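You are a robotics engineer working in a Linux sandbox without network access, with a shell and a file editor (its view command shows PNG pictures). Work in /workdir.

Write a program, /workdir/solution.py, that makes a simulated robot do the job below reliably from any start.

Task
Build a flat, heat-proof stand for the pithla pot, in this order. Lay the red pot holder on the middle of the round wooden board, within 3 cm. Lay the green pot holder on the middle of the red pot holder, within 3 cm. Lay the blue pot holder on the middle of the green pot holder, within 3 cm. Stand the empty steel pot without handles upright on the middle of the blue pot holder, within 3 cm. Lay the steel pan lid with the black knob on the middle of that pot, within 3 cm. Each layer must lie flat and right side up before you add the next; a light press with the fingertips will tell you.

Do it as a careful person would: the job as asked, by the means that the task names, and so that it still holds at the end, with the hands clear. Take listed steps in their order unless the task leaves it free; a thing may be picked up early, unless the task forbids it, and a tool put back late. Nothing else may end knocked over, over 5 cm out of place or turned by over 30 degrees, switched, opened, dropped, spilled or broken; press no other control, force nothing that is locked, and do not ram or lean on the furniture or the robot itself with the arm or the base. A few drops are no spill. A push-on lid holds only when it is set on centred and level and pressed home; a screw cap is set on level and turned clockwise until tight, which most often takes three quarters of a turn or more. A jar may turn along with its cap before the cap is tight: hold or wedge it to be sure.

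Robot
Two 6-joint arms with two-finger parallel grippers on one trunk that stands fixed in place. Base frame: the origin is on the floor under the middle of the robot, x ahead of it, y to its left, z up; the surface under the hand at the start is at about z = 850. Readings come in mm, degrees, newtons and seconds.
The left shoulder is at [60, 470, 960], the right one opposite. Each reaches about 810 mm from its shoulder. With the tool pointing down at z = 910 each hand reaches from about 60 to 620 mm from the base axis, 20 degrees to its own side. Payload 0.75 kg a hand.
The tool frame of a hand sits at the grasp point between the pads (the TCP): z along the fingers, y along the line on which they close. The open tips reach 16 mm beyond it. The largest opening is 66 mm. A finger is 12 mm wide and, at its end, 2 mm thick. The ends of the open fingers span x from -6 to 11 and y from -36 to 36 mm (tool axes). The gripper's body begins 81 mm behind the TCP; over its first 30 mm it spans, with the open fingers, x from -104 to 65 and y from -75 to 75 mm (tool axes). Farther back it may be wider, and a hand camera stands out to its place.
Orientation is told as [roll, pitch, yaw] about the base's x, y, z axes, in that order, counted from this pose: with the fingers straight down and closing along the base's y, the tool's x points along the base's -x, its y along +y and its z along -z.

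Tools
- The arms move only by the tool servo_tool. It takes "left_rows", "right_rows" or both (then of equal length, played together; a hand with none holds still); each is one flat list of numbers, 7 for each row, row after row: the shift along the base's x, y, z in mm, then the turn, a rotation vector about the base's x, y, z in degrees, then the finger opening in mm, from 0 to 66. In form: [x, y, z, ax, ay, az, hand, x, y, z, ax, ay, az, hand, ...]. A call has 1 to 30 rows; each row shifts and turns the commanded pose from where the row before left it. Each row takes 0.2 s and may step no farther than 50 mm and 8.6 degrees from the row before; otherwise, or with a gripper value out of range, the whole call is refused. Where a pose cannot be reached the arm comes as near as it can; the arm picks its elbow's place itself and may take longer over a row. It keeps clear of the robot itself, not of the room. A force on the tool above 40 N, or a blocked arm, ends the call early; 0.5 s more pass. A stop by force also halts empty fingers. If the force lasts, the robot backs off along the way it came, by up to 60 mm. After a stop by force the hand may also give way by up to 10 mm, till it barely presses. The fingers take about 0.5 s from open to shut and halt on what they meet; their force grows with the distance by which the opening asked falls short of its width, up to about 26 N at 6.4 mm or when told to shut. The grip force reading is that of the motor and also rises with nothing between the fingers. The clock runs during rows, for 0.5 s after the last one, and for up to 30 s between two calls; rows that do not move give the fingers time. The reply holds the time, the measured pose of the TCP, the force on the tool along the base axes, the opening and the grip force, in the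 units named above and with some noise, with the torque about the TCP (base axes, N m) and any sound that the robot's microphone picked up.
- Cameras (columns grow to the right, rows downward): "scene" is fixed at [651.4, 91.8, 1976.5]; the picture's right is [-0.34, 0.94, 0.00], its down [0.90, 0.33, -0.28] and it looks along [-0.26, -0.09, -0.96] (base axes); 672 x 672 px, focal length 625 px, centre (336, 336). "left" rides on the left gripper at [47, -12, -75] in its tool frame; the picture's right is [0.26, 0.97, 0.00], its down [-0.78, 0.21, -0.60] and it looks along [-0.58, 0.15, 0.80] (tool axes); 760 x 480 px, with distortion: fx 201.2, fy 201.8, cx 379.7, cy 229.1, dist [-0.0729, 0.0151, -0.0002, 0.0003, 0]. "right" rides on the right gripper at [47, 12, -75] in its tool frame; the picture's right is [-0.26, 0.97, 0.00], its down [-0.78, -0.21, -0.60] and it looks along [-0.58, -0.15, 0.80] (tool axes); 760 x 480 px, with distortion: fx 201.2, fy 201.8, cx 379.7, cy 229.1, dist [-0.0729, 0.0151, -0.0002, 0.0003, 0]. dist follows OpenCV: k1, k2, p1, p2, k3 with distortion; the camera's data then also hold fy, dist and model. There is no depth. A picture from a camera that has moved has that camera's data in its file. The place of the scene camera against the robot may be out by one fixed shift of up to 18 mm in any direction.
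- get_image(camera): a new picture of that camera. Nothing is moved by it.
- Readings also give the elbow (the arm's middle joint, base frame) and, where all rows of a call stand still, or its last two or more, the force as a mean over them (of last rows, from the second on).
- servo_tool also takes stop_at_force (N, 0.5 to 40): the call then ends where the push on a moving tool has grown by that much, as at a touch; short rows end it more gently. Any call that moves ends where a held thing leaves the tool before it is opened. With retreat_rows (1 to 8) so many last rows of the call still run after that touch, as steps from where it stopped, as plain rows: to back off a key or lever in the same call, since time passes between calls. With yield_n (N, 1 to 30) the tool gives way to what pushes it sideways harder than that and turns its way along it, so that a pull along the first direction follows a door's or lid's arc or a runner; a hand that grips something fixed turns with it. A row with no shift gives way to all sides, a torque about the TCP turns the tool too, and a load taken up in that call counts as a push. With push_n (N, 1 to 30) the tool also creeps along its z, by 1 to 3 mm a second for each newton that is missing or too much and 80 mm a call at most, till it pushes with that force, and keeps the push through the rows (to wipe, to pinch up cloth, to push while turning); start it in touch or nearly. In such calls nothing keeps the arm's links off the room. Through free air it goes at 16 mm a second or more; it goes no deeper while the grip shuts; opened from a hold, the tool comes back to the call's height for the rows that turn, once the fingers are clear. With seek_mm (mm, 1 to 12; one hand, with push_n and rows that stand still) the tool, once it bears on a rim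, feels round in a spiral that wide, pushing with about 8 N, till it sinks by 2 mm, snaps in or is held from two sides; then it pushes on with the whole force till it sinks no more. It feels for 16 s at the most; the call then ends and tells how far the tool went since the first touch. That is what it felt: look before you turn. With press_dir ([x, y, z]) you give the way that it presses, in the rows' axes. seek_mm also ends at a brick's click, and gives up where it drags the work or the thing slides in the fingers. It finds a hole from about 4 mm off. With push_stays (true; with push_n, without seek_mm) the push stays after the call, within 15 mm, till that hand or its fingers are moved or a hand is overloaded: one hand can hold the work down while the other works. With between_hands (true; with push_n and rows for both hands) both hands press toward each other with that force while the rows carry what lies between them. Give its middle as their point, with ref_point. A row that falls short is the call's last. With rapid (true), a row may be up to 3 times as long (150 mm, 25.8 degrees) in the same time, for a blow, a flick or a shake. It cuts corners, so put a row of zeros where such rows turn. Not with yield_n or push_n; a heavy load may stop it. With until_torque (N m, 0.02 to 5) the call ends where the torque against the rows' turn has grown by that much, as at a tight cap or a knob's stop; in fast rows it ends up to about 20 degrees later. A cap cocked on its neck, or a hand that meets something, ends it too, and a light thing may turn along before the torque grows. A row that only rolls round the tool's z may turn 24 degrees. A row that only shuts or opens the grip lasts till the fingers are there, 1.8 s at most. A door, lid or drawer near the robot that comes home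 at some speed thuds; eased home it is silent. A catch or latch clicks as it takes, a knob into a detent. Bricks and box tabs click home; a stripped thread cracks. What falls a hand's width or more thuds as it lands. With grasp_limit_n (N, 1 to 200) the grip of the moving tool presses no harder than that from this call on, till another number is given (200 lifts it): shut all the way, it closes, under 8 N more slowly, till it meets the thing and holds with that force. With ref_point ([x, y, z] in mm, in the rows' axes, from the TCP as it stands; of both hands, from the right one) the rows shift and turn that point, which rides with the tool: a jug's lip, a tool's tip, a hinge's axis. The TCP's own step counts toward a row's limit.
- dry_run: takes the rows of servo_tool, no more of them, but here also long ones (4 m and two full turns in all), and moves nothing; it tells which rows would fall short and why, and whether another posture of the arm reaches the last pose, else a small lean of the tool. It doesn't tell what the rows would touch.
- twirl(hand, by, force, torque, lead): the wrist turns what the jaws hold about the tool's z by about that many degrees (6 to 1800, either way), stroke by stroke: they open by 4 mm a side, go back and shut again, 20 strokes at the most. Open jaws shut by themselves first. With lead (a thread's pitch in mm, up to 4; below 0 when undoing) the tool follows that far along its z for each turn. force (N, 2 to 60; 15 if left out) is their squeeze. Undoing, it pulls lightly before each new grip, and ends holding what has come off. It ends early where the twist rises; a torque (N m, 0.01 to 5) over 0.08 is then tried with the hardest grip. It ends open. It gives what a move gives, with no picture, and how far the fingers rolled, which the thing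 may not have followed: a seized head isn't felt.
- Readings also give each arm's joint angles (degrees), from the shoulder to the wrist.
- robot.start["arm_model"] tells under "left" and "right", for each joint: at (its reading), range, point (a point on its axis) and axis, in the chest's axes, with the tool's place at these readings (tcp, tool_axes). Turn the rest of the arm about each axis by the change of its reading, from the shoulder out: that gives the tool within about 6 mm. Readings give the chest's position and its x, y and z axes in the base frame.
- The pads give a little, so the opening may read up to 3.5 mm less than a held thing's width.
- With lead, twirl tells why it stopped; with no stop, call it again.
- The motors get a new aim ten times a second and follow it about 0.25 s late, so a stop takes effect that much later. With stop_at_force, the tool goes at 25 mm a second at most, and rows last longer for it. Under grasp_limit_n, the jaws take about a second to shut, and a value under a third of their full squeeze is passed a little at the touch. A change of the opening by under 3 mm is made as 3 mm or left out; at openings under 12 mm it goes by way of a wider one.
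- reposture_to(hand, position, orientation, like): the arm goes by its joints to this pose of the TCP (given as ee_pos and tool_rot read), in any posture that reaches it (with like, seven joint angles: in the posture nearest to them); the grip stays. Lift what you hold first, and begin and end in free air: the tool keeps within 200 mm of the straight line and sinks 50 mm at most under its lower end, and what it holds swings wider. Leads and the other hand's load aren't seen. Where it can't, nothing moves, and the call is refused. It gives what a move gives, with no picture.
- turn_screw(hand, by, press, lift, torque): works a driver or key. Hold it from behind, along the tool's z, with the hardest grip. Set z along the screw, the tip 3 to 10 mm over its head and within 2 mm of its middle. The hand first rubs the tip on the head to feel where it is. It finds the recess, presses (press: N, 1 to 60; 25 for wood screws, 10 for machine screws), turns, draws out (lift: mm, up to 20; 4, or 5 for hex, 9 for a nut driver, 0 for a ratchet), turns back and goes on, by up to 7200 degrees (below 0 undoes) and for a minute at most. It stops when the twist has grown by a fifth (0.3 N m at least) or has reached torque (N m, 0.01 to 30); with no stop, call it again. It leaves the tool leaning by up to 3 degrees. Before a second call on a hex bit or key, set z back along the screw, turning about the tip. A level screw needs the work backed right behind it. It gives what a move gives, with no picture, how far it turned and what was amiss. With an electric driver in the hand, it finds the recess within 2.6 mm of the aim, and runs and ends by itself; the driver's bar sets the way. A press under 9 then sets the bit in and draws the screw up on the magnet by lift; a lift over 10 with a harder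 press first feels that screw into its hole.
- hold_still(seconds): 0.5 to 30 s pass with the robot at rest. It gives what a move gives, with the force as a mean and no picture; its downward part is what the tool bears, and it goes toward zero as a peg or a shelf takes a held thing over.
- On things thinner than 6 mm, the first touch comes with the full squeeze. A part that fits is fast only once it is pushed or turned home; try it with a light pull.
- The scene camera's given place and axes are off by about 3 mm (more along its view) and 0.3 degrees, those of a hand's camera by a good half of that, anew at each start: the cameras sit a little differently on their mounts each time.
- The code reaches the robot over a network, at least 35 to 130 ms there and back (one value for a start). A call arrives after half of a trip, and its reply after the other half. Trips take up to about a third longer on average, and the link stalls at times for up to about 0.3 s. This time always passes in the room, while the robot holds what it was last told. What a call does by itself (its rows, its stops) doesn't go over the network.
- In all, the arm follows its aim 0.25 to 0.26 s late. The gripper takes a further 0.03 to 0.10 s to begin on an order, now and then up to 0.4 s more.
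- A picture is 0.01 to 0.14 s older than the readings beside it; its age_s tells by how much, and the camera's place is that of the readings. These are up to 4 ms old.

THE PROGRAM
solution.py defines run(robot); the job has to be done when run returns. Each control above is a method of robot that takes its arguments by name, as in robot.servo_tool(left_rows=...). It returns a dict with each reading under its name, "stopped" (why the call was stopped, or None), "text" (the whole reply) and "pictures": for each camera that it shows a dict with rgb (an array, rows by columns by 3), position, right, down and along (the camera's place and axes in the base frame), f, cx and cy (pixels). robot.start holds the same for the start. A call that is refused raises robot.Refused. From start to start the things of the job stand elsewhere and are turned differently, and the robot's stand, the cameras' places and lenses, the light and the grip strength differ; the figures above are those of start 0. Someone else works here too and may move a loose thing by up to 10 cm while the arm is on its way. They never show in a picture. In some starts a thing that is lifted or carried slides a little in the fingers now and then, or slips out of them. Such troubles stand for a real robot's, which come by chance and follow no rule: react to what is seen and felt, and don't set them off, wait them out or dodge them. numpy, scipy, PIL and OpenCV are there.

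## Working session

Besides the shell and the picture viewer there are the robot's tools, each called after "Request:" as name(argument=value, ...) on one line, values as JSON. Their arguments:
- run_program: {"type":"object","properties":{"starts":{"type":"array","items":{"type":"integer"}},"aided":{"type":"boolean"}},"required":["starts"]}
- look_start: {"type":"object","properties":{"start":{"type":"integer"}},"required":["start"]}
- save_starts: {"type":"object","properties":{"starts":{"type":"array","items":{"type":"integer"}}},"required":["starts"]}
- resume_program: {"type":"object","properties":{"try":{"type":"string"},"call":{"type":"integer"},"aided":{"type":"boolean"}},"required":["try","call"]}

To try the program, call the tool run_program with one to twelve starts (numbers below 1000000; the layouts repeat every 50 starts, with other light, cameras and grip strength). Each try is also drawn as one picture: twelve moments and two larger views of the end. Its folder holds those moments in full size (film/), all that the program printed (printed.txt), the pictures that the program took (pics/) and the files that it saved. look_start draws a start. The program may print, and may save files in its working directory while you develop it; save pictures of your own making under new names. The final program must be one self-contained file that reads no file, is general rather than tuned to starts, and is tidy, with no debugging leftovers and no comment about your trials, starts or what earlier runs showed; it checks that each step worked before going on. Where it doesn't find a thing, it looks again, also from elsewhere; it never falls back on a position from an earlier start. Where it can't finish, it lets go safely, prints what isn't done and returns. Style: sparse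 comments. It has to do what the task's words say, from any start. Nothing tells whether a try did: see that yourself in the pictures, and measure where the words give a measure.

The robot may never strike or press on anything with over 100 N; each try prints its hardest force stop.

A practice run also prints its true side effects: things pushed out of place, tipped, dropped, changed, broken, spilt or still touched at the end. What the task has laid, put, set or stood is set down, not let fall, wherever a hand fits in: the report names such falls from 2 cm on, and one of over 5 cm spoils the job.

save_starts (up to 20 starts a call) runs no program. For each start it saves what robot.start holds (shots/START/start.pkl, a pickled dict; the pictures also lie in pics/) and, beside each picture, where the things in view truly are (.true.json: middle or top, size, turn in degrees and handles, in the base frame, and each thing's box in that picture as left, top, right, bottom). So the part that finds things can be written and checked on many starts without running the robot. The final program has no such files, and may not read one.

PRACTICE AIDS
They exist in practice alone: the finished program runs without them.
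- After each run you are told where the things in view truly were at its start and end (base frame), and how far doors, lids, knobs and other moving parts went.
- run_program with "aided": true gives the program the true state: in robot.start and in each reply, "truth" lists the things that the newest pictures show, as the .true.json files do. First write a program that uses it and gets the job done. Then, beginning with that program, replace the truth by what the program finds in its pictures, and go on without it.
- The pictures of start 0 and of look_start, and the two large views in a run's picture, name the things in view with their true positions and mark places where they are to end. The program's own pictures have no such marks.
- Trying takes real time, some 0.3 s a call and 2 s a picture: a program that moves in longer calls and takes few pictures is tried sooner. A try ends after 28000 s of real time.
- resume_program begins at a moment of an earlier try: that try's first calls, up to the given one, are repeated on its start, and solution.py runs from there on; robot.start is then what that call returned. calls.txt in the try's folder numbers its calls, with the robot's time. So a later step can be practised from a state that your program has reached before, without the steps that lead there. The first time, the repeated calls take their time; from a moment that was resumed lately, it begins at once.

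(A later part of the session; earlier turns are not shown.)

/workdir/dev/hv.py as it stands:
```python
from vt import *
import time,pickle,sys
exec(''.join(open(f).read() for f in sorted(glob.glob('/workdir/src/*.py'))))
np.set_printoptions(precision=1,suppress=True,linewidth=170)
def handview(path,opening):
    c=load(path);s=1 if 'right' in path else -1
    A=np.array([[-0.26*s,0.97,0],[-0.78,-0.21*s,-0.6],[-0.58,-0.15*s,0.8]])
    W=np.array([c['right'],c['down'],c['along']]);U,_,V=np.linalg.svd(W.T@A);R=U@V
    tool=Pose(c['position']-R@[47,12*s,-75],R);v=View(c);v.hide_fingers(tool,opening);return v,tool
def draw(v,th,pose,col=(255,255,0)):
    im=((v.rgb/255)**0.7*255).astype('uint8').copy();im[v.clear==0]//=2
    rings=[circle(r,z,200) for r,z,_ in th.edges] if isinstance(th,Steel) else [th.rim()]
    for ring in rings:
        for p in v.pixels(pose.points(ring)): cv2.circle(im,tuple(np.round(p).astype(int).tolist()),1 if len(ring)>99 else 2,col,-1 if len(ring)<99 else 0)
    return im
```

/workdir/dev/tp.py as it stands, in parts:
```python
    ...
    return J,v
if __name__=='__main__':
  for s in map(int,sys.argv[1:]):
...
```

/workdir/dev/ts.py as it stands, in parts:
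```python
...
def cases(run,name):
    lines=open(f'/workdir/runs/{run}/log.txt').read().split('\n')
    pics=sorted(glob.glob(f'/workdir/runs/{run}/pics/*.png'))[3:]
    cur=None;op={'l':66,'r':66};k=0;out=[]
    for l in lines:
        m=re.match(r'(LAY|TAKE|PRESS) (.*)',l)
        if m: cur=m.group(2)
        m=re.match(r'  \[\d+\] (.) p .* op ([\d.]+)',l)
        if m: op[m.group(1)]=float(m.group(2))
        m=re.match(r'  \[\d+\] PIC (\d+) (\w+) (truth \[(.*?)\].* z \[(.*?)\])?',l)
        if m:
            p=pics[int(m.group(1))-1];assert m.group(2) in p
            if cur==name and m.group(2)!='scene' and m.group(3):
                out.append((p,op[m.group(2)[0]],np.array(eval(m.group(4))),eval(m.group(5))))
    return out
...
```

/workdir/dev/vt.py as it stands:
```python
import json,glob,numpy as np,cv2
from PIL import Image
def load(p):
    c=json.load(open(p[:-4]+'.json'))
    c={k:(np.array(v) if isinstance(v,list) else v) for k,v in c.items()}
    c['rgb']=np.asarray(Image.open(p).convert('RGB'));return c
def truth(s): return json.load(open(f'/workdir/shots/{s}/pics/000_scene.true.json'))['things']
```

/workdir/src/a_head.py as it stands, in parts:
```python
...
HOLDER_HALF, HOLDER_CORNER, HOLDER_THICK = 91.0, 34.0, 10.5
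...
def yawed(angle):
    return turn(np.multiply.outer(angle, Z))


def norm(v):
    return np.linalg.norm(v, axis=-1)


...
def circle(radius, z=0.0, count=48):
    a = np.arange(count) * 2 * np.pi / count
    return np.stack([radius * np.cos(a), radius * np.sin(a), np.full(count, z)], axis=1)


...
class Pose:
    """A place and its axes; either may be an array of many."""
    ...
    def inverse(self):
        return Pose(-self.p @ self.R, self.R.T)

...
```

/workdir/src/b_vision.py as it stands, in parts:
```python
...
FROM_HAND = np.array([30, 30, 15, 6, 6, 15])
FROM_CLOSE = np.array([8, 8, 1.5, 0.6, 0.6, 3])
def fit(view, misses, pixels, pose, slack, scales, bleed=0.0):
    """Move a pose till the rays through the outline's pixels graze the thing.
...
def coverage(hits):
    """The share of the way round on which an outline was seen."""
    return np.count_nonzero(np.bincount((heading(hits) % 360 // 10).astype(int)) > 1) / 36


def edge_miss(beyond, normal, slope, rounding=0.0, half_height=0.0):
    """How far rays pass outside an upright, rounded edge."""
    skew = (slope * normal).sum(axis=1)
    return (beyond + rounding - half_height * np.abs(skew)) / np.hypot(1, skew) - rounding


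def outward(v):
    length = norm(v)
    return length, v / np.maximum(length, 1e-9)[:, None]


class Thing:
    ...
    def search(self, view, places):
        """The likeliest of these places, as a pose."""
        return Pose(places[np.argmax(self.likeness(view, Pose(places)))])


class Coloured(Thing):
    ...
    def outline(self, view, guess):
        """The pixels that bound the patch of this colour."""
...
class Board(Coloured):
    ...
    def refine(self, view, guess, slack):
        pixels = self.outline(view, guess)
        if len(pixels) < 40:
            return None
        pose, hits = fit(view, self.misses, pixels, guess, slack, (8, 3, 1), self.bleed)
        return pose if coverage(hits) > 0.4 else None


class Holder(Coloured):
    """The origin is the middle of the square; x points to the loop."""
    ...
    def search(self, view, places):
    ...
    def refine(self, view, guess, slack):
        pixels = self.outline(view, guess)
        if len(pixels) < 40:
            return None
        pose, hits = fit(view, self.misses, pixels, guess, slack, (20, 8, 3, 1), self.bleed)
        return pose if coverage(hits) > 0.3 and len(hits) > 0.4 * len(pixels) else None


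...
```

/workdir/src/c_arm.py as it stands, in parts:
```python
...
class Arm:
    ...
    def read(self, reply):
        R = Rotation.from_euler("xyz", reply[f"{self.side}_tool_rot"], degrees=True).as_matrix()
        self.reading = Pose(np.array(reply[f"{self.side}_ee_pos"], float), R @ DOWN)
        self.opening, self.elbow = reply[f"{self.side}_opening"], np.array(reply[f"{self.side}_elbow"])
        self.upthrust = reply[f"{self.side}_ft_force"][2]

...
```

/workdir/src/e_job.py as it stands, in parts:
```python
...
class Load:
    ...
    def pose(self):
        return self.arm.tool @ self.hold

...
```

View /tmp/m.png

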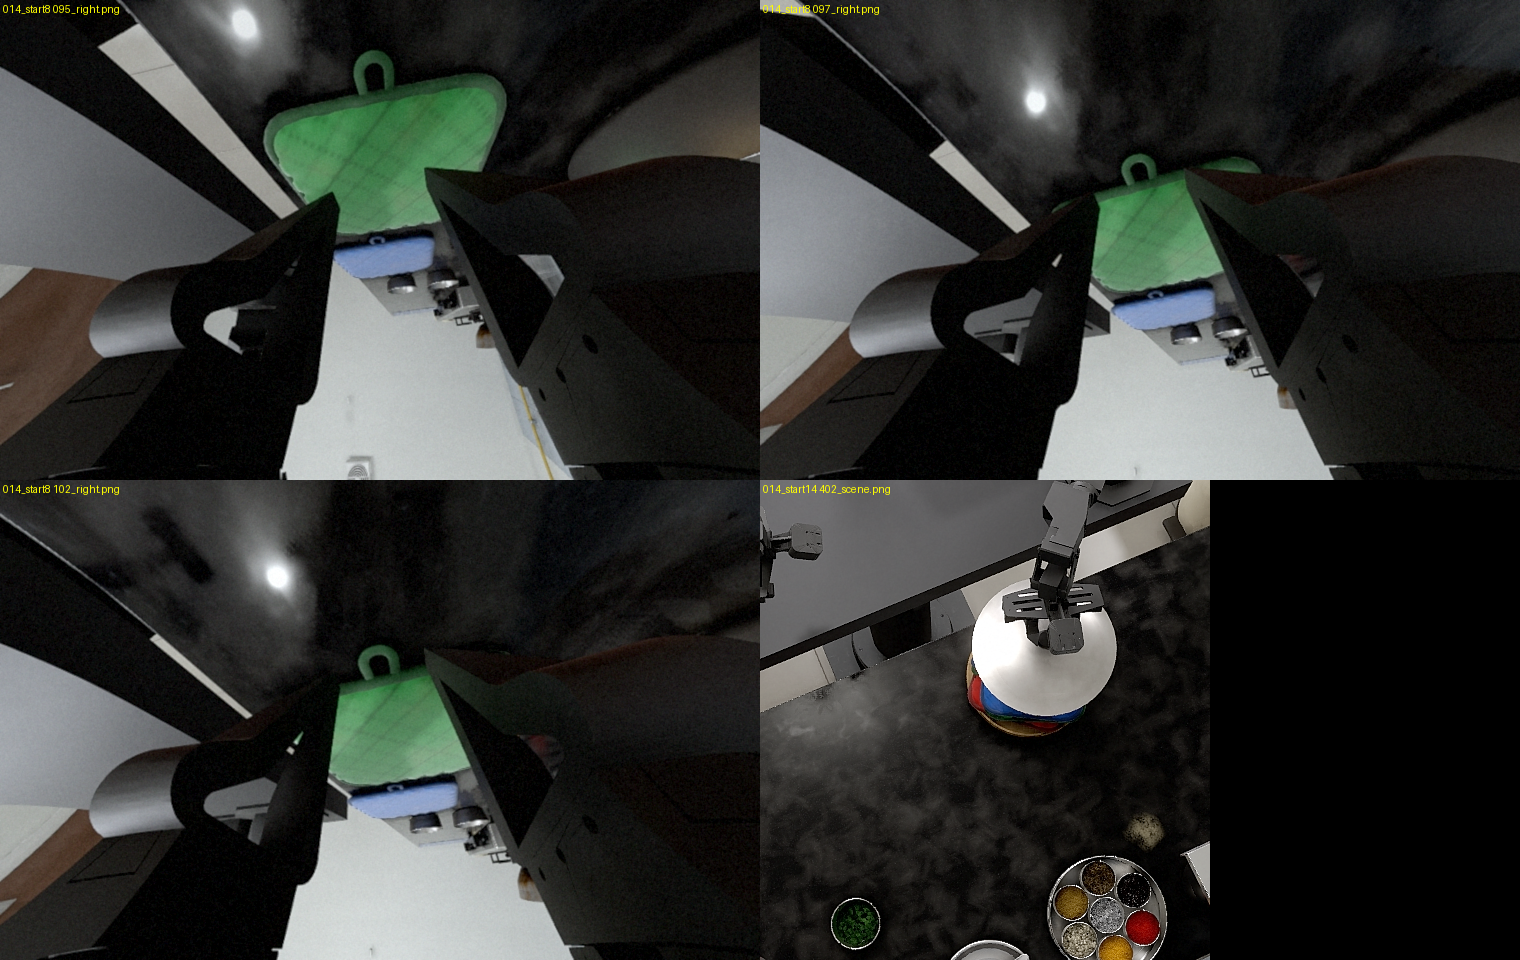

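```bash
cd /workdir && cat > dev/st.py <<'E'
import re,sys,glob,numpy as np
def arr(s): return np.array([float(x) for x in s.split()])
for f in sorted(sum((glob.glob(f'/workdir/runs/{r}_start*/log.txt') for r in sys.argv[1:]),[])):
    L=open(f).read().split('\n');i=0
    for i,l in enumerate(L):
        if '=> choose' in l and re.search('red|green|blue',l):
            b=[];zs=[];tr=[];seen=''
            for m in L[i+1:]:
                if '=> sight' in m: b.append(arr(re.search(r'bias \[(.*?)\]',m).group(1)));seen+=m.split()[2][0]
                t=re.search(r'truth \[(.*?)\]',m)
                if t: tr.append(np.array(eval(t.group(1))))
                p=re.search(r' p \[(.*?)\].* op ([\d.]+).*\] \[(.*?)\]',m)
                if p:
                    if float(p.group(2))<30: op=p.group(2);post=p.group(3);break
                    zs.append(arr(p.group(1))[2])
                if 'TROUBLE' in m: op='-';break
            print(f[14:-8],l[11:50],seen,'bz',[x[2] for x in b].__repr__().replace('np.float64',''),'contact %.1f'%(min(zs[-3:])+b[-1][2]),'op',op,post)
E
python3 dev/st.py 013 014 | sort -k7,10 -s | awk '{print}' | cut -c1-170 | grep "lean 15\|lean 30"; python3 dev/st.py 013 014 | grep "lean 0" | sed 's/.*camx \(....\).* \([TF]*\) bz.*contact \([0-9.]*\) op \([0-9.-]*\).*/\1 \2 \3 \4/' | sort | tr '\n' ';'; grep -c "sight False" runs/01[34]*/log.txt
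```

```text
013_start16  blue  right cost 8 lean 15 camx -1.0 s TTT bz [(-3.3), (-4.5), (-3.0)] contact 861.1 op 17.2 529.1  82.2  19.3
014_start12  green right cost 8 lean 15 camx -1.0 s TTT bz [(-6.9), (-6.3), (-5.3)] contact 861.5 op 17.4 499.6  76.2 -24.7
014_start6  blue  right cost 8 lean 15 camx -1.0 s TTT bz [(-6.5), (-5.3), (-4.5)] contact 861.7 op 17.1 470.1  77.1  16.9
013_start13  green left cost 6 lean 15 camx -1.0 st TTT bz [(-8.3), (-6.8), (-6.1)] contact 862.9 op 17.1  528.4   60.3 -136.5
014_start12  green left cost 7 lean 15 camx -1.0 st TTF bz [(0.1), (-0.8), (-0.8)] contact 861.0 op 0.0  534.8   61.2 -147.5
014_start12  blue  right cost 11 lean 15 camx 1.0 s TTT bz [(-6.1), (-5.1), (-3.9)] contact 864.5 op 17.1 219.6  32.3  13. 
014_start5  green right cost 11 lean 15 camx 1.0 s TTT bz [(-3.5), (-3.9), (-4.6)] contact 873.3 op - 335.1  53.7 -62.9
014_start5  green right cost 11 lean 15 camx 1.0 s TTT bz [(-3.5), (-3.6), (-4.2)] contact 863.1 op 17.1  565.7   89.4 -142.6
014_start7  green right cost 10 lean 15 camx 1.0 s TTT bz [(-8.1), (-9.0), (-9.9)] contact 862.6 op 17.2  563.3   89.2 -138.7
014_start8  green right cost 10 lean 15 camx 1.0 s TTT bz [(-8.0), (-8.3), (-8.4)] contact 862.8 op 0.0 564.1  90.2 148. 
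014_start8  green right cost 10 lean 15 camx 1.0 s TTT bz [(-8.8), (-9.0), (-8.7)] contact 861.8 op 0.0 557.6  88.8 147.4
014_start8  green right cost 10 lean 15 camx 1.0 s TTF bz [(-8.7), (-8.6), (-8.6)] contact 862.3 op 0.0 550.2  87.  146.5
014_start8  green right cost 10 lean 15 camx 1.0 s TTF bz [(-8.5), (-8.5), (-8.5)] contact 862.2 op 0.0 543.   85.2 146.3
014_start8  green right cost 10 lean 15 camx 1.0 s TTF bz [(-8.3), (-8.5), (-8.5)] contact 862.6 op 0.0 535.   83.1 145.5
014_start8  green right cost 10 lean 15 camx 1.0 s TTF bz [(-8.4), (-8.3), (-8.3)] contact 862.0 op 0.0 532.1  82.8 145.6
014_start8  green right cost 10 lean 15 camx 1.0 s TTF bz [(-8.2), (-8.3), (-8.3)] contact 862.4 op 0.0 527.8  82.5 146.5
014_start8  green right cost 10 lean 15 camx 1.0 s TTT bz [(-8.6), (-8.5), (-8.5)] contact 862.4 op 0.0 525.3  83.2 146. 
013_start13  blue  right cost 7 lean 15 camx 1.0 st TTT bz [(-4.9), (-4.1), (-2.8)] contact 866.5 op 17.1 436.9  69.9 125.5
013_start16  green right cost 7 lean 15 camx 1.0 st TTT bz [(-1.3), (-1.9), (-2.3)] contact 864.0 op 16.9 493.9  58.8 -66.6
013_start4  blue  right cost 7 lean 15 camx 1.0 st TTT bz [(-2.8), (-2.4), (-1.9)] contact 866.7 op 17.0  287.3   53.7 -110.8
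014_start14  green right cost 9 lean 15 camx 1.0 st TTT bz [(-14.1), (-13.8), (-13.9)] contact 860.9 op 17.1 427.2  56.1 -89.2
014_start14  blue  right cost 9 lean 15 camx 1.0 st TTT bz [(-7.2), (-6.1), (-5.4)] contact 863.8 op 17.1 249.9  33.   -6.5
-1.0 TFF 860.8 0.0;-1.0 TFF 870.8 0.0;-1.0 TTT 857.9 17.3;-1.0 TTT 859.4 17.0;-1.0 TTT 860.1 17.2;-1.0 TTT 860.6 17.0;-1.0 TTT 860.7 17.3;-1.0 TTT 860.9 17.2;-1.0 TTT 861.1 17.4;-1.0 TTT 861.6 17.3;-1.0 TTT 861.6 17.3;-1.0 TTT 861.7 17.1;-1.0 TTT 861.7 17.4;-1.0 TTT 862.0 17.2;-1.0 TTT 862.4 17.2;-1.0 TTT 862.5 17.2;-1.0 TTT 862.7 17.1;-1.0 TTT 862.7 17.3;-1.0 TTT 862.8 17.3;-1.0 TTT 862.9 17.1;-1.0 TTT 863.1 17.1;-1.0 TTT 863.3 17.3;-1.0 TTT 863.4 17.0;-1.0 TTT 863.6 17.1;-1.0 TTT 863.6 17.4;-1.0 TTT 863.8 17.0;-1.0 TTT 863.9 17.2;-1.0 TTT 864.1 17.3;-1.0 TTT 864.2 17.2;-1.0 TTT 864.4 17.2;-1.0 TTT 864.8 17.2;-1.0 TTT 864.9 17.1;-1.0 TTT 865.7 17.2;-1.0 TTT 866.6 17.2;1.0  TFF 860.0 17.1;1.0  TFF 864.1 17.2;1.0  TTF 860.6 17.1;1.0  TTF 861.3 17.1;1.0  TTT 861.8 17.0;1.0  TTT 862.1 17.0;1.0  TTT 863.0 17.3;1.0  TTT 863.2 16.9;1.0  TTT 863.7 17.2;1.0  TTT 863.7 17.4;1.0  TTT 864.0 17.1;1.0  TTT 864.4 17.2;1.0  TTT 864.5 17.2;1.0  TTT 865.2 17.2;1.0  TTT 866.0 17.1;1.0  TTT 866.4 17.2;1.0  TTT 868.2 16.9;runs/013_start13/log.txt:0
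runs/013_start16/log.txt:0
runs/013_start4/log.txt:0
runs/013_start9/log.txt:0
runs/014_start0/log.txt:0
runs/014_start1/log.txt:0
runs/014_start10/log.txt:0
runs/014_start11/log.txt:0
runs/014_start12/log.txt:1
runs/014_start14/log.txt:3
runs/014_start2/log.txt:3
runs/014_start3/log.txt:0
runs/014_start5/log.txt:0
runs/014_start6/log.txt:1
runs/014_start7/log.txt:4
runs/014_start8/log.txt:5
```

```bash
cd /workdir && cat > dev/th.py <<'E'
from hv import *
import re
def arr(s): return np.array([float(x) for x in s.split()])
def takes(runs):
    out=[]
    for f in sorted(sum((glob.glob(f'/workdir/runs/{r}_start*/log.txt') for r in runs),[])):
        L=open(f).read().split('\n');pics=sorted(glob.glob(f[:-7]+'pics/*.png'))[3:]
        for i,l in enumerate(L):
            if '=> choose' in l and re.search('red|green|blue',l):
                ps=[];zs=[];fz=[];op=None
                for m in L[i+1:]:
                    t=re.search(r'PIC (\d+) \w+ truth \[(.*?)\] yaw (\S+)',m)
                    if t: ps.append((pics[int(t.group(1))-1],np.array(eval(t.group(2))),float(t.group(3))))
                    p=re.search(r' p \[(.*?)\].* op ([\d.]+) f \[(.*?)\]',m)
                    if p:
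                        if float(p.group(2))<30: op=float(p.group(2));break
                        zs.append(arr(p.group(1))[2]);fz.append(arr(p.group(3))[2])
                    if 'TROUBLE' in m: break
                col=l.split()[2];w=l.split()
                out.append(dict(run=f[14:-8],col=col,lean=int(w[w.index('lean')+1]),camx=float(w[w.index('camx')+1]),pics=ps,zs=zs,fz=fz,op=op))
    return out
def hp(c,yaw):
    R=yawed(yaw+90);return Pose(c-9.75*R[:,0],R)
if __name__=='__main__':
  T=[t for t in takes(['013','014']) if t['op'] and norm(t['pics'][0][1]-t['pics'][-1][1])<2]
  for rho,hh in ((1.5,0),(3,0),(4.5,0),(1.5,2)):
    def sq(self,hits,slope):
        past=np.abs(hits)-(HOLDER_HALF-HOLDER_CORNER);length,normal=outward(np.maximum(past,0))
        return edge_miss(length+np.minimum(past.max(axis=1),0)-HOLDER_CORNER,normal*np.sign(hits),slope,rho,hh)
    Holder.square_misses=sq;res={}
    for t in T:
        th=Holder('h',['red','green','blue'].index(t['col']));p,c,yaw=t['pics'][0]
        v,tool=handview(p,44);pose=th.refine(v,hp(c,yaw),FROM_HAND)
        if pose is None: continue
        px=th.outline(v,pose);pose,hits=fit(v,th.misses,px,pose,FROM_HAND,(3,1),th.bleed)
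        rel=pose.inverse()@tool
        met=t['fz'][-2]-t['fz'][-1]>4
        z=856+rel.p[2]+min(t['zs'][-3:])-tool.p[2]
        res.setdefault((t['lean'],t['camx'],bool(met)),[]).append((z,len(hits)/len(px)))
    print(rho,hh,' | '.join(f'{k} n{len(v)} z {np.mean(v,0)[0]:.1f}±{np.std(v,0)[0]:.1f} in {np.mean(v,0)[1]:.3f}' for k,v in sorted(res.items())),flush=True)
E
cd dev && python3 th.py
```

```text
1.5 0 (0, -1.0, False) n5 z 858.3±1.0 in 0.983 | (0, -1.0, True) n27 z 861.7±1.7 in 0.997 | (0, 1.0, False) n2 z 860.4±0.3 in 1.000 | (0, 1.0, True) n15 z 863.8±0.9 in 1.000 | (15, -1.0, False) n3 z 860.1±0.4 in 0.995 | (15, -1.0, True) n1 z 860.8±0.0 in 1.000 | (15, 1.0, False) n3 z 863.0±1.6 in 1.000 | (15, 1.0, True) n5 z 863.9±1.5 in 1.000
3 0 (0, -1.0, False) n5 z 858.6±1.0 in 0.985 | (0, -1.0, True) n27 z 862.0±1.7 in 0.997 | (0, 1.0, False) n2 z 860.6±0.4 in 1.000 | (0, 1.0, True) n15 z 864.0±0.9 in 1.000 | (15, -1.0, False) n3 z 860.4±0.5 in 0.995 | (15, -1.0, True) n1 z 861.0±0.0 in 1.000 | (15, 1.0, False) n3 z 862.9±1.6 in 1.000 | (15, 1.0, True) n5 z 863.8±1.4 in 1.000
4.5 0 (0, -1.0, False) n5 z 858.9±1.0 in 0.987 | (0, -1.0, True) n27 z 862.4±1.6 in 0.997 | (0, 1.0, False) n2 z 860.7±0.5 in 1.000 | (0, 1.0, True) n15 z 864.2±0.9 in 0.999 | (15, -1.0, False) n3 z 860.7±0.5 in 0.995 | (15, -1.0, True) n1 z 861.3±0.0 in 1.000 | (15, 1.0, False) n3 z 862.9±1.7 in 0.999 | (15, 1.0, True) n5 z 863.7±1.3 in 1.000
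1.5 2 (0, -1.0, False) n5 z 859.9±1.0 in 0.991 | (0, -1.0, True) n27 z 863.3±1.7 in 0.996 | (0, 1.0, False) n2 z 861.3±0.7 in 1.000 | (0, 1.0, True) n15 z 864.9±0.8 in 0.994 | (15, -1.0, False) n3 z 862.0±0.5 in 0.998 | (15, -1.0, True) n1 z 862.5±0.0 in 1.000 | (15, 1.0, False) n3 z 863.7±1.9 in 0.954 | (15, 1.0, True) n5 z 864.3±1.2 in 0.997
```

```bash
cd /workdir && cat > dev/st2.py <<'E'
import re,sys,glob,numpy as np
def arr(s): return np.array([float(x) for x in s.split()])
rows=[]
for f in sorted(sum((glob.glob(f'/workdir/runs/{r}_start*/log.txt') for r in sys.argv[1:]),[])):
    L=open(f).read().split('\n')
    for i,l in enumerate(L):
        if '=> survey' in l: sv=l
        if '=> choose' in l and re.search('red|green|blue',l):
            w=l.split();m=re.search(w[2][:3]+r'\[(.*?)\](-?\d+)',sv);hp=arr(m.group(1));a=np.radians(float(m.group(2)))
            seen='';op=None;hold='';last=None
            for m in L[i+1:]:
                if '=> sight' in m: b=arr(re.search(r'bias \[(.*?)\]',m).group(1));seen+=m.split()[2][0]
                p=re.search(r' p \[(.*?)\].* op ([\d.]+)',m)
                if p and op is None:
                    if float(p.group(2))<30: op=p.group(2)
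                    else: last=arr(p.group(1))
                if '=> measure_hold' in m: hold=m[18:70];break
                if 'TROUBLE' in m: break
            d=last+b-hp
            rows.append((int(w[w.index('lean')+1]),w[w.index('camx')+1],f"x {d[0]*np.cos(a)+d[1]*np.sin(a):.1f} y {-d[0]*np.sin(a)+d[1]*np.cos(a):.1f} z {d[2]+856:.1f}",f[14:-8],seen,op,hold))
for r in sorted(rows): print(*r)
E
python3 dev/st2.py 013 014
```

```text
0 -1.0 x 106.5 y 0.3 z 870.8 014_start7 TFF 0.0 
0 -1.0 x 106.6 y 0.0 z 860.6 014_start3 TTT 17.0 hold [107.6  -1.1   2.8] lean [-0.2  0.1  0. ] pose 
0 -1.0 x 106.7 y 0.5 z 859.4 013_start9 TTT 17.0 hold [106.6  -0.3   4.8] lean [ 1.4  0.9 -0. ] pose 
0 -1.0 x 106.7 y 0.8 z 861.6 014_start3 TTT 17.3 hold [107.2  -0.6   5.8] lean [ 0.1  0.3 -0. ] pose 
0 -1.0 x 106.9 y 1.0 z 862.1 013_start16 TTT 17.2 hold [106.4   0.2   7.5] lean [-0.7 -0.6  0. ] pose 
0 -1.0 x 107.0 y -0.2 z 862.7 014_start5 TTT 17.1 hold [107.4  -2.1   7.1] lean [ 0.5  1.5 -0. ] pose 
0 -1.0 x 107.0 y -0.5 z 861.6 014_start11 TTT 17.3 hold [107.3   0.8   7.5] lean [-0.8 -0.8  0. ] pose 
0 -1.0 x 107.0 y -0.8 z 864.0 014_start1 TTT 17.2 hold [108.8   0.    7.5] lean [ 0.7  0.2 -0. ] pose 
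0 -1.0 x 107.1 y -0.0 z 863.0 013_start13 TTT 17.1 hold [107.6  -0.5   6.6] lean [ 0.9  1.8 -0. ] pose 
0 -1.0 x 107.1 y -0.3 z 860.7 014_start11 TTT 17.3 hold [107.9  -0.    3.9] lean [ 0.1 -0.5  0. ] pose 
0 -1.0 x 107.1 y -0.9 z 857.9 014_start3 TTT 17.3 hold [107.8   1.3   1.6] lean [ 1.2  0.7 -0. ] pose 
0 -1.0 x 107.2 y -0.3 z 862.9 014_start0 TTT 17.3 hold [107.2  -0.6   8. ] lean [ 0.7  1.7 -0. ] pose 
0 -1.0 x 107.2 y 0.8 z 864.4 014_start0 TTT 17.3 hold [105.9  -0.4   9. ] lean [ 0.1  0.3 -0. ] pose 
0 -1.0 x 107.3 y -0.1 z 864.9 014_start6 TTT 17.1 hold [106.1  -1.5  10.4] lean [ 0.5 -0.4  0. ] pose 
0 -1.0 x 107.3 y -0.4 z 864.4 014_start10 TTT 17.2 hold [107.2  -0.2   9.5] lean [ 0.5  0.9 -0. ] pose 
0 -1.0 x 107.3 y -1.1 z 864.5 014_start1 TTT 17.2 hold [107.3  -1.1   9.1] lean [ 0.   1.6 -0. ] pose 
0 -1.0 x 107.4 y -0.3 z 863.7 014_start7 TTT 17.4 hold [106.7  -0.3   8.7] lean [-0.1 -0.4  0. ] pose 
0 -1.0 x 107.5 y -0.2 z 861.7 014_start12 TTT 17.4 hold [106.8  -0.5   6.7] lean [-0.8 -0.   0. ] pose 
0 -1.0 x 107.5 y 0.2 z 863.9 014_start14 TTT 17.1 hold [106.8  -0.1   7.9] lean [-0.   0.1  0. ] pose 
0 -1.0 x 107.5 y 0.6 z 863.4 014_start11 TTT 17.3 hold [106.9  -1.2   8.9] lean [-0.1 -0.5  0. ] pose 
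0 -1.0 x 107.5 y 0.8 z 862.8 014_start3 TTT 17.3 hold [107.6  -1.    7.7] lean [-0.   0.3  0. ] pose 
0 -1.0 x 107.6 y -0.9 z 861.3 014_start12 TTT 17.4 hold [107.1   2.1   7.8] lean [-0.7 -0.8  0. ] pose 
0 -1.0 x 107.7 y -1.2 z 864.8 014_start1 TTT 17.2 hold [107.5  -0.6   9.4] lean [-0.3  0.4  0. ] pose 
0 -1.0 x 107.7 y 0.2 z 860.1 014_start10 TTT 17.2 hold [106.9   0.3   4.3] lean [-0.2  0.   0. ] pose 
0 -1.0 x 107.8 y -0.2 z 863.1 014_start2 TTT 17.1 hold [107.9  -1.3   7.1] lean [ 0.4  0.1 -0. ] pose 
0 -1.0 x 107.9 y 0.2 z 863.4 014_start11 TTT 17.0 hold [108.3  -0.9   7.6] lean [ 0.1  0.1 -0. ] pose 
0 -1.0 x 108.0 y 0.3 z 860.8 014_start2 TFF 0.0 
0 -1.0 x 108.1 y 0.0 z 862.4 013_start9 TTT 17.2 hold [108.5  -0.9   7.5] lean [ 0.9  1.6 -0. ] pose 
0 -1.0 x 108.1 y 0.6 z 861.1 014_start10 TTT 17.2 hold [107.3   0.6   7.4] lean [-0.5 -0.8  0. ] pose 
0 -1.0 x 108.2 y -0.0 z 861.8 014_start2 TTT 17.1 hold [108.3   0.4   6.1] lean [ 0.1 -0.1  0. ] pose 
0 -1.0 x 108.3 y -1.9 z 866.7 013_start4 TTT 17.2 hold [107.1   2.7  11.5] lean [-0.9 -1.6  0. ] pose 
0 -1.0 x 108.5 y -2.8 z 864.0 014_start11 TTT 17.0 hold [109.5   1.4   8.6] lean [ 1.   0.4 -0. ] pose 
0 -1.0 x 108.9 y -0.1 z 865.8 013_start9 TTT 17.2 hold [108.5   0.5  12.1] lean [-0.7 -1.   0. ] pose 
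0 -1.0 x 109.0 y -1.5 z 862.6 013_start9 TTT 17.2 hold [110.4   0.2   6.5] lean [ 1.6  0.9 -0. ] pose 
0 1.0 x 102.1 y -0.0 z 864.1 014_start5 TTT 17.1 hold [-103.4    0.4    7.4] lean [-0.7  1.7  0. ] po
0 1.0 x 102.1 y 0.0 z 861.8 014_start6 TTF 17.1 hold [-101.2   -1.3    5.9] lean [ 0.   0.4 -0. ] po
0 1.0 x 102.2 y -0.6 z 864.6 014_start1 TTT 17.2 hold [-102.5   -0.1    9.1] lean [ 0.9  0.2 -0. ] po
0 1.0 x 102.3 y -0.0 z 864.1 014_start7 TFF 17.2 hold [-102.6    0.3    7.6] lean [-0.9  2.2  0. ] po
0 1.0 x 102.3 y 0.5 z 866.5 013_start9 TTT 17.2 hold [-102.6   -0.3   10.1] lean [-1.2  1.7  0. ] po
0 1.0 x 102.4 y 0.5 z 860.6 014_start2 TTF 17.1 hold [-102.4   -0.2    4.3] lean [-0.2  0.   0. ] po
0 1.0 x 102.4 y 0.5 z 863.0 014_start0 TTT 17.3 hold [-101.9   -0.1    6.4] lean [-0.4  0.3  0. ] po
0 1.0 x 102.5 y -0.6 z 863.7 014_start8 TTT 17.4 hold [-102.8   -0.4    7.7] lean [ 0.4  1.2 -0. ] po
0 1.0 x 102.7 y -0.6 z 860.0 014_start14 TFF 17.1 hold [-102.7    0.2    4.1] lean [-0.3  0.5  0. ] po
0 1.0 x 102.7 y -0.6 z 868.2 013_start16 TTT 16.9 hold [-102.7   -1.6   11.1] lean [-0.1  0.5  0. ] po
0 1.0 x 102.8 y -1.3 z 863.2 014_start5 TTT 16.9 hold [-102.7   -0.9    8. ] lean [ 1.   0.5 -0. ] po
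0 1.0 x 102.8 y 0.2 z 863.8 013_start4 TTT 17.2 hold [-102.7    0.9    8.1] lean [-0.3  2.2  0. ] po
0 1.0 x 102.9 y 1.0 z 865.2 014_start1 TTT 17.2 hold [-103.5    0.5    9.2] lean [-0.2  0.   0. ] po
0 1.0 x 103.1 y 0.5 z 866.1 014_start6 TTT 17.1 hold [-102.9    0.    10.9] lean [ 1.3  0.6 -0. ] po
0 1.0 x 103.3 y -0.9 z 862.3 013_start4 TTT 17.0 hold [-102.4   -0.3    5.3] lean [ 1.2  0.5 -0. ] po
0 1.0 x 103.6 y 0.5 z 863.2 013_start4 TTT 17.0 hold [-103.7    0.6    6. ] lean [ 0.7  0.3 -0. ] po
0 1.0 x 103.7 y 0.1 z 864.5 014_start7 TTT 17.2 hold [-103.6   -0.5   10. ] lean [ 0.5  0.1 -0. ] po
15 -1.0 x 108.9 y -0.2 z 861.0 014_start12 TTF 0.0 
15 -1.0 x 110.0 y -0.8 z 863.1 013_start13 TTT 17.1 hold [104.3  -1.4  35.5] lean [ 0.7  0.3 -0. ] pose 
15 -1.0 x 110.2 y 0.9 z 861.7 014_start6 TTT 17.1 hold [104.7   0.1  33.6] lean [ 0.1  0.6 -0. ] pose 
15 -1.0 x 110.6 y 0.2 z 861.1 013_start16 TTT 17.2 hold [106.1   1.6  29.9] lean [-0.1  0.7  0. ] pose 
15 -1.0 x 110.8 y -0.1 z 861.5 014_start12 TTT 17.4 hold [105.5  -0.5  29.4] lean [-0.3  0.2  0. ] pose 
15 1.0 x 103.9 y -0.4 z 877.2 014_start5 TTT None 
15 1.0 x 105.0 y -0.1 z 860.9 014_start14 TTT 17.1 hold [-100.2   -0.3   31.7] lean [-0.1  0.7  0. ] po
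15 1.0 x 105.0 y 1.7 z 863.9 014_start14 TTT 17.1 hold [-99.8   0.7  34.5] lean [-1.1  1.8  0. ] pose 
15 1.0 x 105.1 y -0.5 z 862.6 014_start7 TTT 17.2 hold [-99.6  -0.2  33.7] lean [-0.2 -0.   0. ] pose 
15 1.0 x 105.1 y -0.6 z 866.7 013_start4 TTT 17.0 hold [-98.5  -1.6  37.7] lean [ 0.3  1.5 -0. ] pose 
15 1.0 x 105.1 y 1.0 z 864.0 013_start16 TTT 16.9 hold [-100.4   -0.6   35.4] lean [-0.5  0.7  0. ] po
15 1.0 x 105.2 y -0.4 z 862.2 014_start8 TTF 0.0 
15 1.0 x 105.2 y 0.2 z 862.8 014_start8 TTT 0.0 
15 1.0 x 105.3 y -0.4 z 864.7 014_start12 TTT 17.1 hold [-100.     0.3   36. ] lean [ 0.  -0.1  0. ] po
15 1.0 x 105.5 y -0.2 z 862.3 014_start8 TTF 0.0 
15 1.0 x 105.5 y -2.3 z 866.5 013_start13 TTT 17.1 hold [-98.9  -1.1  37.3] lean [-0.1  0.1  0. ] pose 
15 1.0 x 105.5 y 0.0 z 861.8 014_start8 TTT 0.0 
15 1.0 x 105.6 y -0.4 z 862.6 014_start8 TTF 0.0 
15 1.0 x 105.6 y -1.1 z 862.0 014_start8 TTF 0.0 
15 1.0 x 105.8 y -0.2 z 862.4 014_start8 TTT 0.0 
15 1.0 x 105.9 y 0.1 z 862.4 014_start8 TTF 0.0 
15 1.0 x 106.2 y 1.5 z 863.1 014_start5 TTT 17.1 hold [-101.9   -2.2   31.4] lean [-0.6  0.9  0. ] po
```

```bash
cd /workdir && cat > dev/th2.py <<'E'
from th import *
for t in takes(['013','014']):
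    th=Holder('h',['red','green','blue'].index(t['col']));p,c,yaw=t['pics'][0]
    v,tool=handview(p,44);pose=th.refine(v,hp(c,yaw),FROM_HAND)
    if pose is None: print(t['run'],'none');continue
    px=th.outline(v,pose);_,hits=fit(v,th.misses,px,pose,FROM_CLOSE,(3,1),th.bleed)
    o=f"{t['run']} {t['col']} L{t['lean']} {t['camx']} cov {coverage(hits):.2f} loop {(hits[:,0]>97).sum()} "
    for p,c2,_ in t['pics'][1:3]:
        v,tool=handview(p,44);px=th.outline(v,pose)
        if len(px)<40: o+='| few ';continue
        q,hits=fit(v,th.misses,px,pose,FROM_CLOSE,(20,8,3,1),th.bleed)
        o+=f"| mv {norm(c2-c):.0f} cov {coverage(hits):.2f} in {len(hits)/len(px):.2f} loop {(hits[:,0]>97).sum()} d {norm(q.p-pose.p):.1f} "
        if norm(c2-c)<3: pose=q
    print(o,flush=True)
E
cd dev && python3 th2.py | sort -k3,4
```

```text
013_start13 red L0 -1.0 cov 0.53 loop 54 | mv 0 cov 0.44 in 1.00 loop 79 d 5.3 | mv 0 cov 0.44 in 1.00 loop 86 d 1.2 
013_start16 green L0 -1.0 cov 0.50 loop 54 | mv 0 cov 0.44 in 0.97 loop 76 d 2.7 | mv 0 cov 0.42 in 0.90 loop 88 d 1.9 
013_start4 green L0 -1.0 cov 0.50 loop 54 | mv 0 cov 0.47 in 1.00 loop 75 d 3.6 | mv 0 cov 0.42 in 0.98 loop 86 d 0.6 
013_start9 blue L0 -1.0 cov 0.50 loop 55 | mv 0 cov 0.44 in 1.00 loop 76 d 1.4 | mv 0 cov 0.42 in 1.00 loop 87 d 1.1 
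013_start9 green L0 -1.0 cov 0.53 loop 54 | mv 0 cov 0.47 in 1.00 loop 75 d 7.1 | mv 0 cov 0.42 in 1.00 loop 85 d 0.9 
013_start9 green L0 -1.0 cov 0.53 loop 57 | mv 0 cov 0.44 in 0.96 loop 79 d 1.7 | mv 0 cov 0.44 in 0.95 loop 0 d 0.6 
013_start9 red L0 -1.0 cov 0.47 loop 47 | mv 0 cov 0.47 in 1.00 loop 75 d 1.8 | mv 0 cov 0.42 in 0.99 loop 82 d 1.3 
014_start0 blue L0 -1.0 cov 0.50 loop 53 | mv 0 cov 0.44 in 1.00 loop 78 d 2.1 | mv 0 cov 0.44 in 1.00 loop 85 d 1.0 
014_start0 red L0 -1.0 cov 0.50 loop 43 | mv 0 cov 0.44 in 1.00 loop 78 d 1.5 | mv 0 cov 0.42 in 1.00 loop 84 d 0.8 
014_start1 blue L0 -1.0 cov 0.53 loop 54 | mv 0 cov 0.47 in 1.00 loop 75 d 3.8 | mv 0 cov 0.42 in 1.00 loop 86 d 1.4 
014_start1 green L0 -1.0 cov 0.53 loop 0 | mv 0 cov 0.44 in 0.97 loop 0 d 1.4 | mv 0 cov 0.42 in 0.95 loop 0 d 0.8 
014_start1 red L0 -1.0 cov 0.50 loop 55 | mv 0 cov 0.44 in 1.00 loop 76 d 1.8 | mv 0 cov 0.44 in 1.00 loop 86 d 0.7 
014_start10 blue L0 -1.0 cov 0.53 loop 53 | mv 0 cov 0.44 in 1.00 loop 75 d 2.2 | mv 0 cov 0.42 in 0.99 loop 84 d 2.3 
014_start10 green L0 -1.0 cov 0.50 loop 36 | mv 0 cov 0.47 in 1.00 loop 76 d 1.4 | mv 0 cov 0.44 in 0.96 loop 86 d 2.3 
014_start10 red L0 -1.0 cov 0.50 loop 55 | mv 0 cov 0.44 in 1.00 loop 76 d 2.5 | mv 0 cov 0.42 in 1.00 loop 87 d 0.7 
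014_start11 blue L0 -1.0 cov 0.50 loop 58 | mv 0 cov 0.44 in 0.97 loop 76 d 0.4 | mv 0 cov 0.42 in 0.99 loop 90 d 0.4 
014_start11 blue L0 -1.0 cov 0.53 loop 39 | mv 0 cov 0.47 in 0.95 loop 54 d 1.9 | mv 0 cov 0.42 in 0.95 loop 59 d 1.4 
014_start11 green L0 -1.0 cov 0.47 loop 56 | mv 0 cov 0.47 in 1.00 loop 77 d 3.7 | mv 0 cov 0.42 in 0.99 loop 88 d 0.8 
014_start11 green L0 -1.0 cov 0.50 loop 57 | mv 0 cov 0.44 in 0.92 loop 71 d 1.3 | mv 0 cov 0.44 in 0.97 loop 0 d 0.8 
014_start11 red L0 -1.0 cov 0.47 loop 52 | mv 0 cov 0.44 in 1.00 loop 76 d 1.7 | mv 0 cov 0.42 in 0.97 loop 71 d 0.8 
014_start12 green L0 -1.0 cov 0.50 loop 59 | mv 0 cov 0.44 in 1.00 loop 77 d 4.1 | mv 0 cov 0.42 in 0.98 loop 87 d 0.9 
014_start12 red L0 -1.0 cov 0.53 loop 55 | mv 0 cov 0.47 in 1.00 loop 76 d 4.4 | mv 0 cov 0.44 in 0.99 loop 80 d 1.9 
014_start14 red L0 -1.0 cov 0.56 loop 55 | mv 0 cov 0.44 in 1.00 loop 76 d 1.7 | mv 0 cov 0.42 in 1.00 loop 85 d 1.7 
014_start2 blue L0 -1.0 cov 0.50 loop 45 | mv 0 cov 0.47 in 1.00 loop 76 d 1.6 | mv 0 cov 0.42 in 1.00 loop 86 d 0.9 
014_start2 red L0 -1.0 cov 0.50 loop 54 | mv 0 cov 0.44 in 1.00 loop 77 d 3.1 | mv 0 cov 0.42 in 1.00 loop 85 d 1.2 
014_start2 red L0 -1.0 cov 0.50 loop 56 | mv 53 cov 0.19 in 0.45 loop 27 d 39.0 | few 
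014_start3 blue L0 -1.0 cov 0.53 loop 55 | mv 0 cov 0.44 in 1.00 loop 77 d 2.3 | mv 0 cov 0.42 in 1.00 loop 87 d 0.4 
014_start3 blue L0 -1.0 cov 0.53 loop 58 | mv 0 cov 0.47 in 1.00 loop 76 d 2.0 | mv 0 cov 0.42 in 1.00 loop 89 d 0.8 
014_start3 green L0 -1.0 cov 0.50 loop 60 | mv 0 cov 0.44 in 0.96 loop 79 d 2.6 | mv 0 cov 0.42 in 0.95 loop 0 d 0.8 
014_start3 red L0 -1.0 cov 0.50 loop 57 | mv 0 cov 0.44 in 1.00 loop 77 d 2.6 | mv 0 cov 0.42 in 1.00 loop 87 d 0.7 
014_start5 red L0 -1.0 cov 0.50 loop 56 | mv 0 cov 0.44 in 1.00 loop 76 d 2.1 | mv 0 cov 0.42 in 1.00 loop 88 d 1.5 
014_start6 red L0 -1.0 cov 0.50 loop 53 | mv 0 cov 0.44 in 1.00 loop 76 d 2.0 | mv 0 cov 0.42 in 0.99 loop 79 d 0.6 
014_start7 red L0 -1.0 cov 0.50 loop 51 | mv 62 cov 0.08 in 0.05 loop 13 d 11.3 | mv 75 cov 0.03 in 0.01 loop 0 d 2.2 
014_start7 red L0 -1.0 cov 0.50 loop 53 | mv 0 cov 0.44 in 1.00 loop 77 d 2.5 | mv 0 cov 0.42 in 0.99 loop 81 d 1.5 
013_start16 red L0 1.0 cov 0.58 loop 84 | mv 0 cov 0.33 in 1.00 loop 76 d 2.8 | mv 0 cov 0.33 in 1.00 loop 85 d 2.2 
013_start4 green L0 1.0 cov 0.56 loop 91 | mv 0 cov 0.31 in 1.00 loop 81 d 5.0 | mv 0 cov 0.31 in 1.00 loop 90 d 1.9 
013_start4 green L0 1.0 cov 0.56 loop 92 | mv 0 cov 0.28 in 1.00 loop 81 d 4.2 | mv 0 cov 0.33 in 1.00 loop 89 d 1.6 
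013_start4 red L0 1.0 cov 0.61 loop 89 | mv 0 cov 0.31 in 1.00 loop 77 d 2.6 | mv 0 cov 0.33 in 1.00 loop 88 d 2.6 
013_start9 blue L0 1.0 cov 0.61 loop 83 | mv 0 cov 0.31 in 0.91 loop 58 d 5.1 | mv 0 cov 0.31 in 0.90 loop 86 d 2.1 
014_start0 green L0 1.0 cov 0.61 loop 93 | mv 0 cov 0.33 in 1.00 loop 77 d 2.2 | mv 0 cov 0.33 in 0.95 loop 88 d 0.9 
014_start1 blue L0 1.0 cov 0.58 loop 94 | mv 0 cov 0.33 in 1.00 loop 78 d 1.0 | mv 0 cov 0.33 in 1.00 loop 88 d 0.9 
014_start1 green L0 1.0 cov 0.61 loop 90 | mv 0 cov 0.33 in 1.00 loop 78 d 2.2 | mv 0 cov 0.33 in 1.00 loop 87 d 1.0 
014_start14 blue L0 1.0 cov 0.58 loop 78 | mv 0 cov 0.31 in 1.00 loop 78 d 6.3 | mv 0 cov 0.31 in 1.00 loop 87 d 2.4 
014_start2 green L0 1.0 cov 0.61 loop 100 | mv 0 cov 0.28 in 1.00 loop 77 d 2.5 | mv 0 cov 0.31 in 0.99 loop 88 d 2.0 
014_start5 blue L0 1.0 cov 0.61 loop 97 | mv 0 cov 0.31 in 1.00 loop 79 d 2.4 | mv 0 cov 0.31 in 1.00 loop 85 d 1.5 
014_start5 blue L0 1.0 cov 0.64 loop 103 | mv 0 cov 0.33 in 1.00 loop 82 d 1.1 | mv 0 cov 0.33 in 1.00 loop 86 d 0.7 
014_start6 green L0 1.0 cov 0.58 loop 95 | mv 0 cov 0.33 in 1.00 loop 79 d 1.9 | mv 0 cov 0.31 in 1.00 loop 88 d 0.9 
014_start6 green L0 1.0 cov 0.64 loop 104 | mv 0 cov 0.33 in 1.00 loop 79 d 2.7 | mv 0 cov 0.28 in 0.94 loop 88 d 0.5 
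014_start7 blue L0 1.0 cov 0.58 loop 91 | mv 0 cov 0.33 in 1.00 loop 80 d 2.3 | mv 0 cov 0.33 in 1.00 loop 89 d 1.4 
014_start7 blue L0 1.0 cov 0.64 loop 91 | mv 0 cov 0.28 in 0.61 loop 29 d 2.0 | mv 0 cov 0.25 in 0.58 loop 26 d 2.7 
014_start8 red L0 1.0 cov 0.58 loop 86 | mv 0 cov 0.33 in 1.00 loop 79 d 2.7 | mv 0 cov 0.33 in 1.00 loop 86 d 1.5 
013_start13 green L15 -1.0 cov 0.56 loop 61 | mv 0 cov 0.50 in 1.00 loop 76 d 1.8 | mv 0 cov 0.47 in 0.98 loop 94 d 2.5 
013_start16 blue L15 -1.0 cov 0.64 loop 57 | mv 0 cov 0.47 in 1.00 loop 82 d 2.9 | mv 0 cov 0.47 in 1.00 loop 88 d 1.1 
014_start12 green L15 -1.0 cov 0.58 loop 57 | mv 3 cov 0.47 in 0.99 loop 84 d 2.9 | few 
014_start12 green L15 -1.0 cov 0.61 loop 58 | mv 0 cov 0.47 in 1.00 loop 82 d 4.7 | mv 0 cov 0.47 in 0.99 loop 89 d 1.1 
014_start6 blue L15 -1.0 cov 0.58 loop 57 | mv 0 cov 0.47 in 1.00 loop 77 d 2.8 | mv 0 cov 0.47 in 1.00 loop 90 d 1.4 
013_start13 blue L15 1.0 cov 0.64 loop 95 | mv 0 cov 0.31 in 1.00 loop 75 d 5.0 | mv 0 cov 0.31 in 1.00 loop 78 d 1.3 
013_start16 green L15 1.0 cov 0.64 loop 87 | mv 0 cov 0.31 in 1.00 loop 73 d 2.7 | mv 0 cov 0.31 in 1.00 loop 80 d 0.5 
013_start4 blue L15 1.0 cov 0.61 loop 76 | mv 0 cov 0.31 in 1.00 loop 73 d 3.5 | mv 0 cov 0.31 in 0.99 loop 77 d 0.9 
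014_start12 blue L15 1.0 cov 0.69 loop 91 | mv 0 cov 0.31 in 0.99 loop 73 d 3.4 | mv 0 cov 0.31 in 1.00 loop 77 d 1.6 
014_start14 blue L15 1.0 cov 0.69 loop 95 | mv 0 cov 0.28 in 1.00 loop 74 d 4.2 | mv 0 cov 0.31 in 1.00 loop 79 d 3.3 
014_start14 green L15 1.0 cov 0.58 loop 86 | mv 0 cov 0.31 in 1.00 loop 73 d 3.4 | mv 0 cov 0.31 in 0.98 loop 79 d 4.6 
014_start5 green L15 1.0 cov 0.64 loop 82 | mv 0 cov 0.33 in 0.99 loop 74 d 1.3 | mv 0 cov 0.28 in 0.91 loop 78 d 1.6 
014_start5 green L15 1.0 cov 0.69 loop 91 | mv 0 cov 0.31 in 0.94 loop 76 d 1.8 | mv 0 cov 0.28 in 0.93 loop 80 d 1.8 
014_start7 green L15 1.0 cov 0.64 loop 102 | mv 0 cov 0.31 in 0.92 loop 75 d 4.6 | mv 0 cov 0.31 in 0.90 loop 77 d 1.4 
014_start8 green L15 1.0 cov 0.64 loop 87 | mv 0 cov 0.33 in 1.00 loop 71 d 3.4 | mv 0 cov 0.31 in 1.00 loop 79 d 0.4 
014_start8 green L15 1.0 cov 0.64 loop 88 | mv 0 cov 0.31 in 1.00 loop 73 d 3.6 | mv 0 cov 0.31 in 0.99 loop 79 d 1.1 
014_start8 green L15 1.0 cov 0.64 loop 89 | mv 0 cov 0.31 in 0.99 loop 73 d 3.8 | mv 0 cov 0.28 in 0.99 loop 81 d 0.3 
014_start8 green L15 1.0 cov 0.64 loop 89 | mv 0 cov 0.33 in 1.00 loop 72 d 3.9 | mv 0 cov 0.31 in 0.99 loop 80 d 0.5 
014_start8 green L15 1.0 cov 0.64 loop 90 | mv 0 cov 0.31 in 0.99 loop 74 d 3.6 | mv 0 cov 0.31 in 1.00 loop 79 d 0.5 
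014_start8 green L15 1.0 cov 0.64 loop 90 | mv 0 cov 0.31 in 1.00 loop 70 d 3.6 | mv 0 cov 0.28 in 0.99 loop 82 d 0.8 
014_start8 green L15 1.0 cov 0.64 loop 90 | mv 0 cov 0.31 in 1.00 loop 71 d 3.9 | mv 0 cov 0.31 in 1.00 loop 81 d 0.4 
014_start8 green L15 1.0 cov 0.64 loop 97 | mv 0 cov 0.31 in 1.00 loop 69 d 3.5 | mv 0 cov 0.33 in 1.00 loop 81 d 1.2 
```

```bash
cd /workdir && cat > dev/th3.py <<'E'
from th import *
ims=[]
for t in takes(['014']):
    if (t['run'],t['col'],t['lean']) not in (('014_start7','blue',0),('014_start1','green',0)): continue
    th=Holder('h',['red','green','blue'].index(t['col']));p,c,yaw=t['pics'][0]
    v,tool=handview(p,44);pose=th.refine(v,hp(c,yaw),FROM_HAND)
    v,tool=handview(t['pics'][2][0],44);px=th.outline(v,pose)
    im=draw(v,th,pose)
    for q in px: cv2.circle(im,tuple(np.round(q).astype(int).tolist()),0,(255,0,255),-1)
    ims.append(im)
Image.fromarray(np.vstack([np.hstack(ims[:2]),np.hstack(ims[2:4])])).save('/tmp/m.png')
E
cd dev && python3 th3.py
```

```text
(no output)
```

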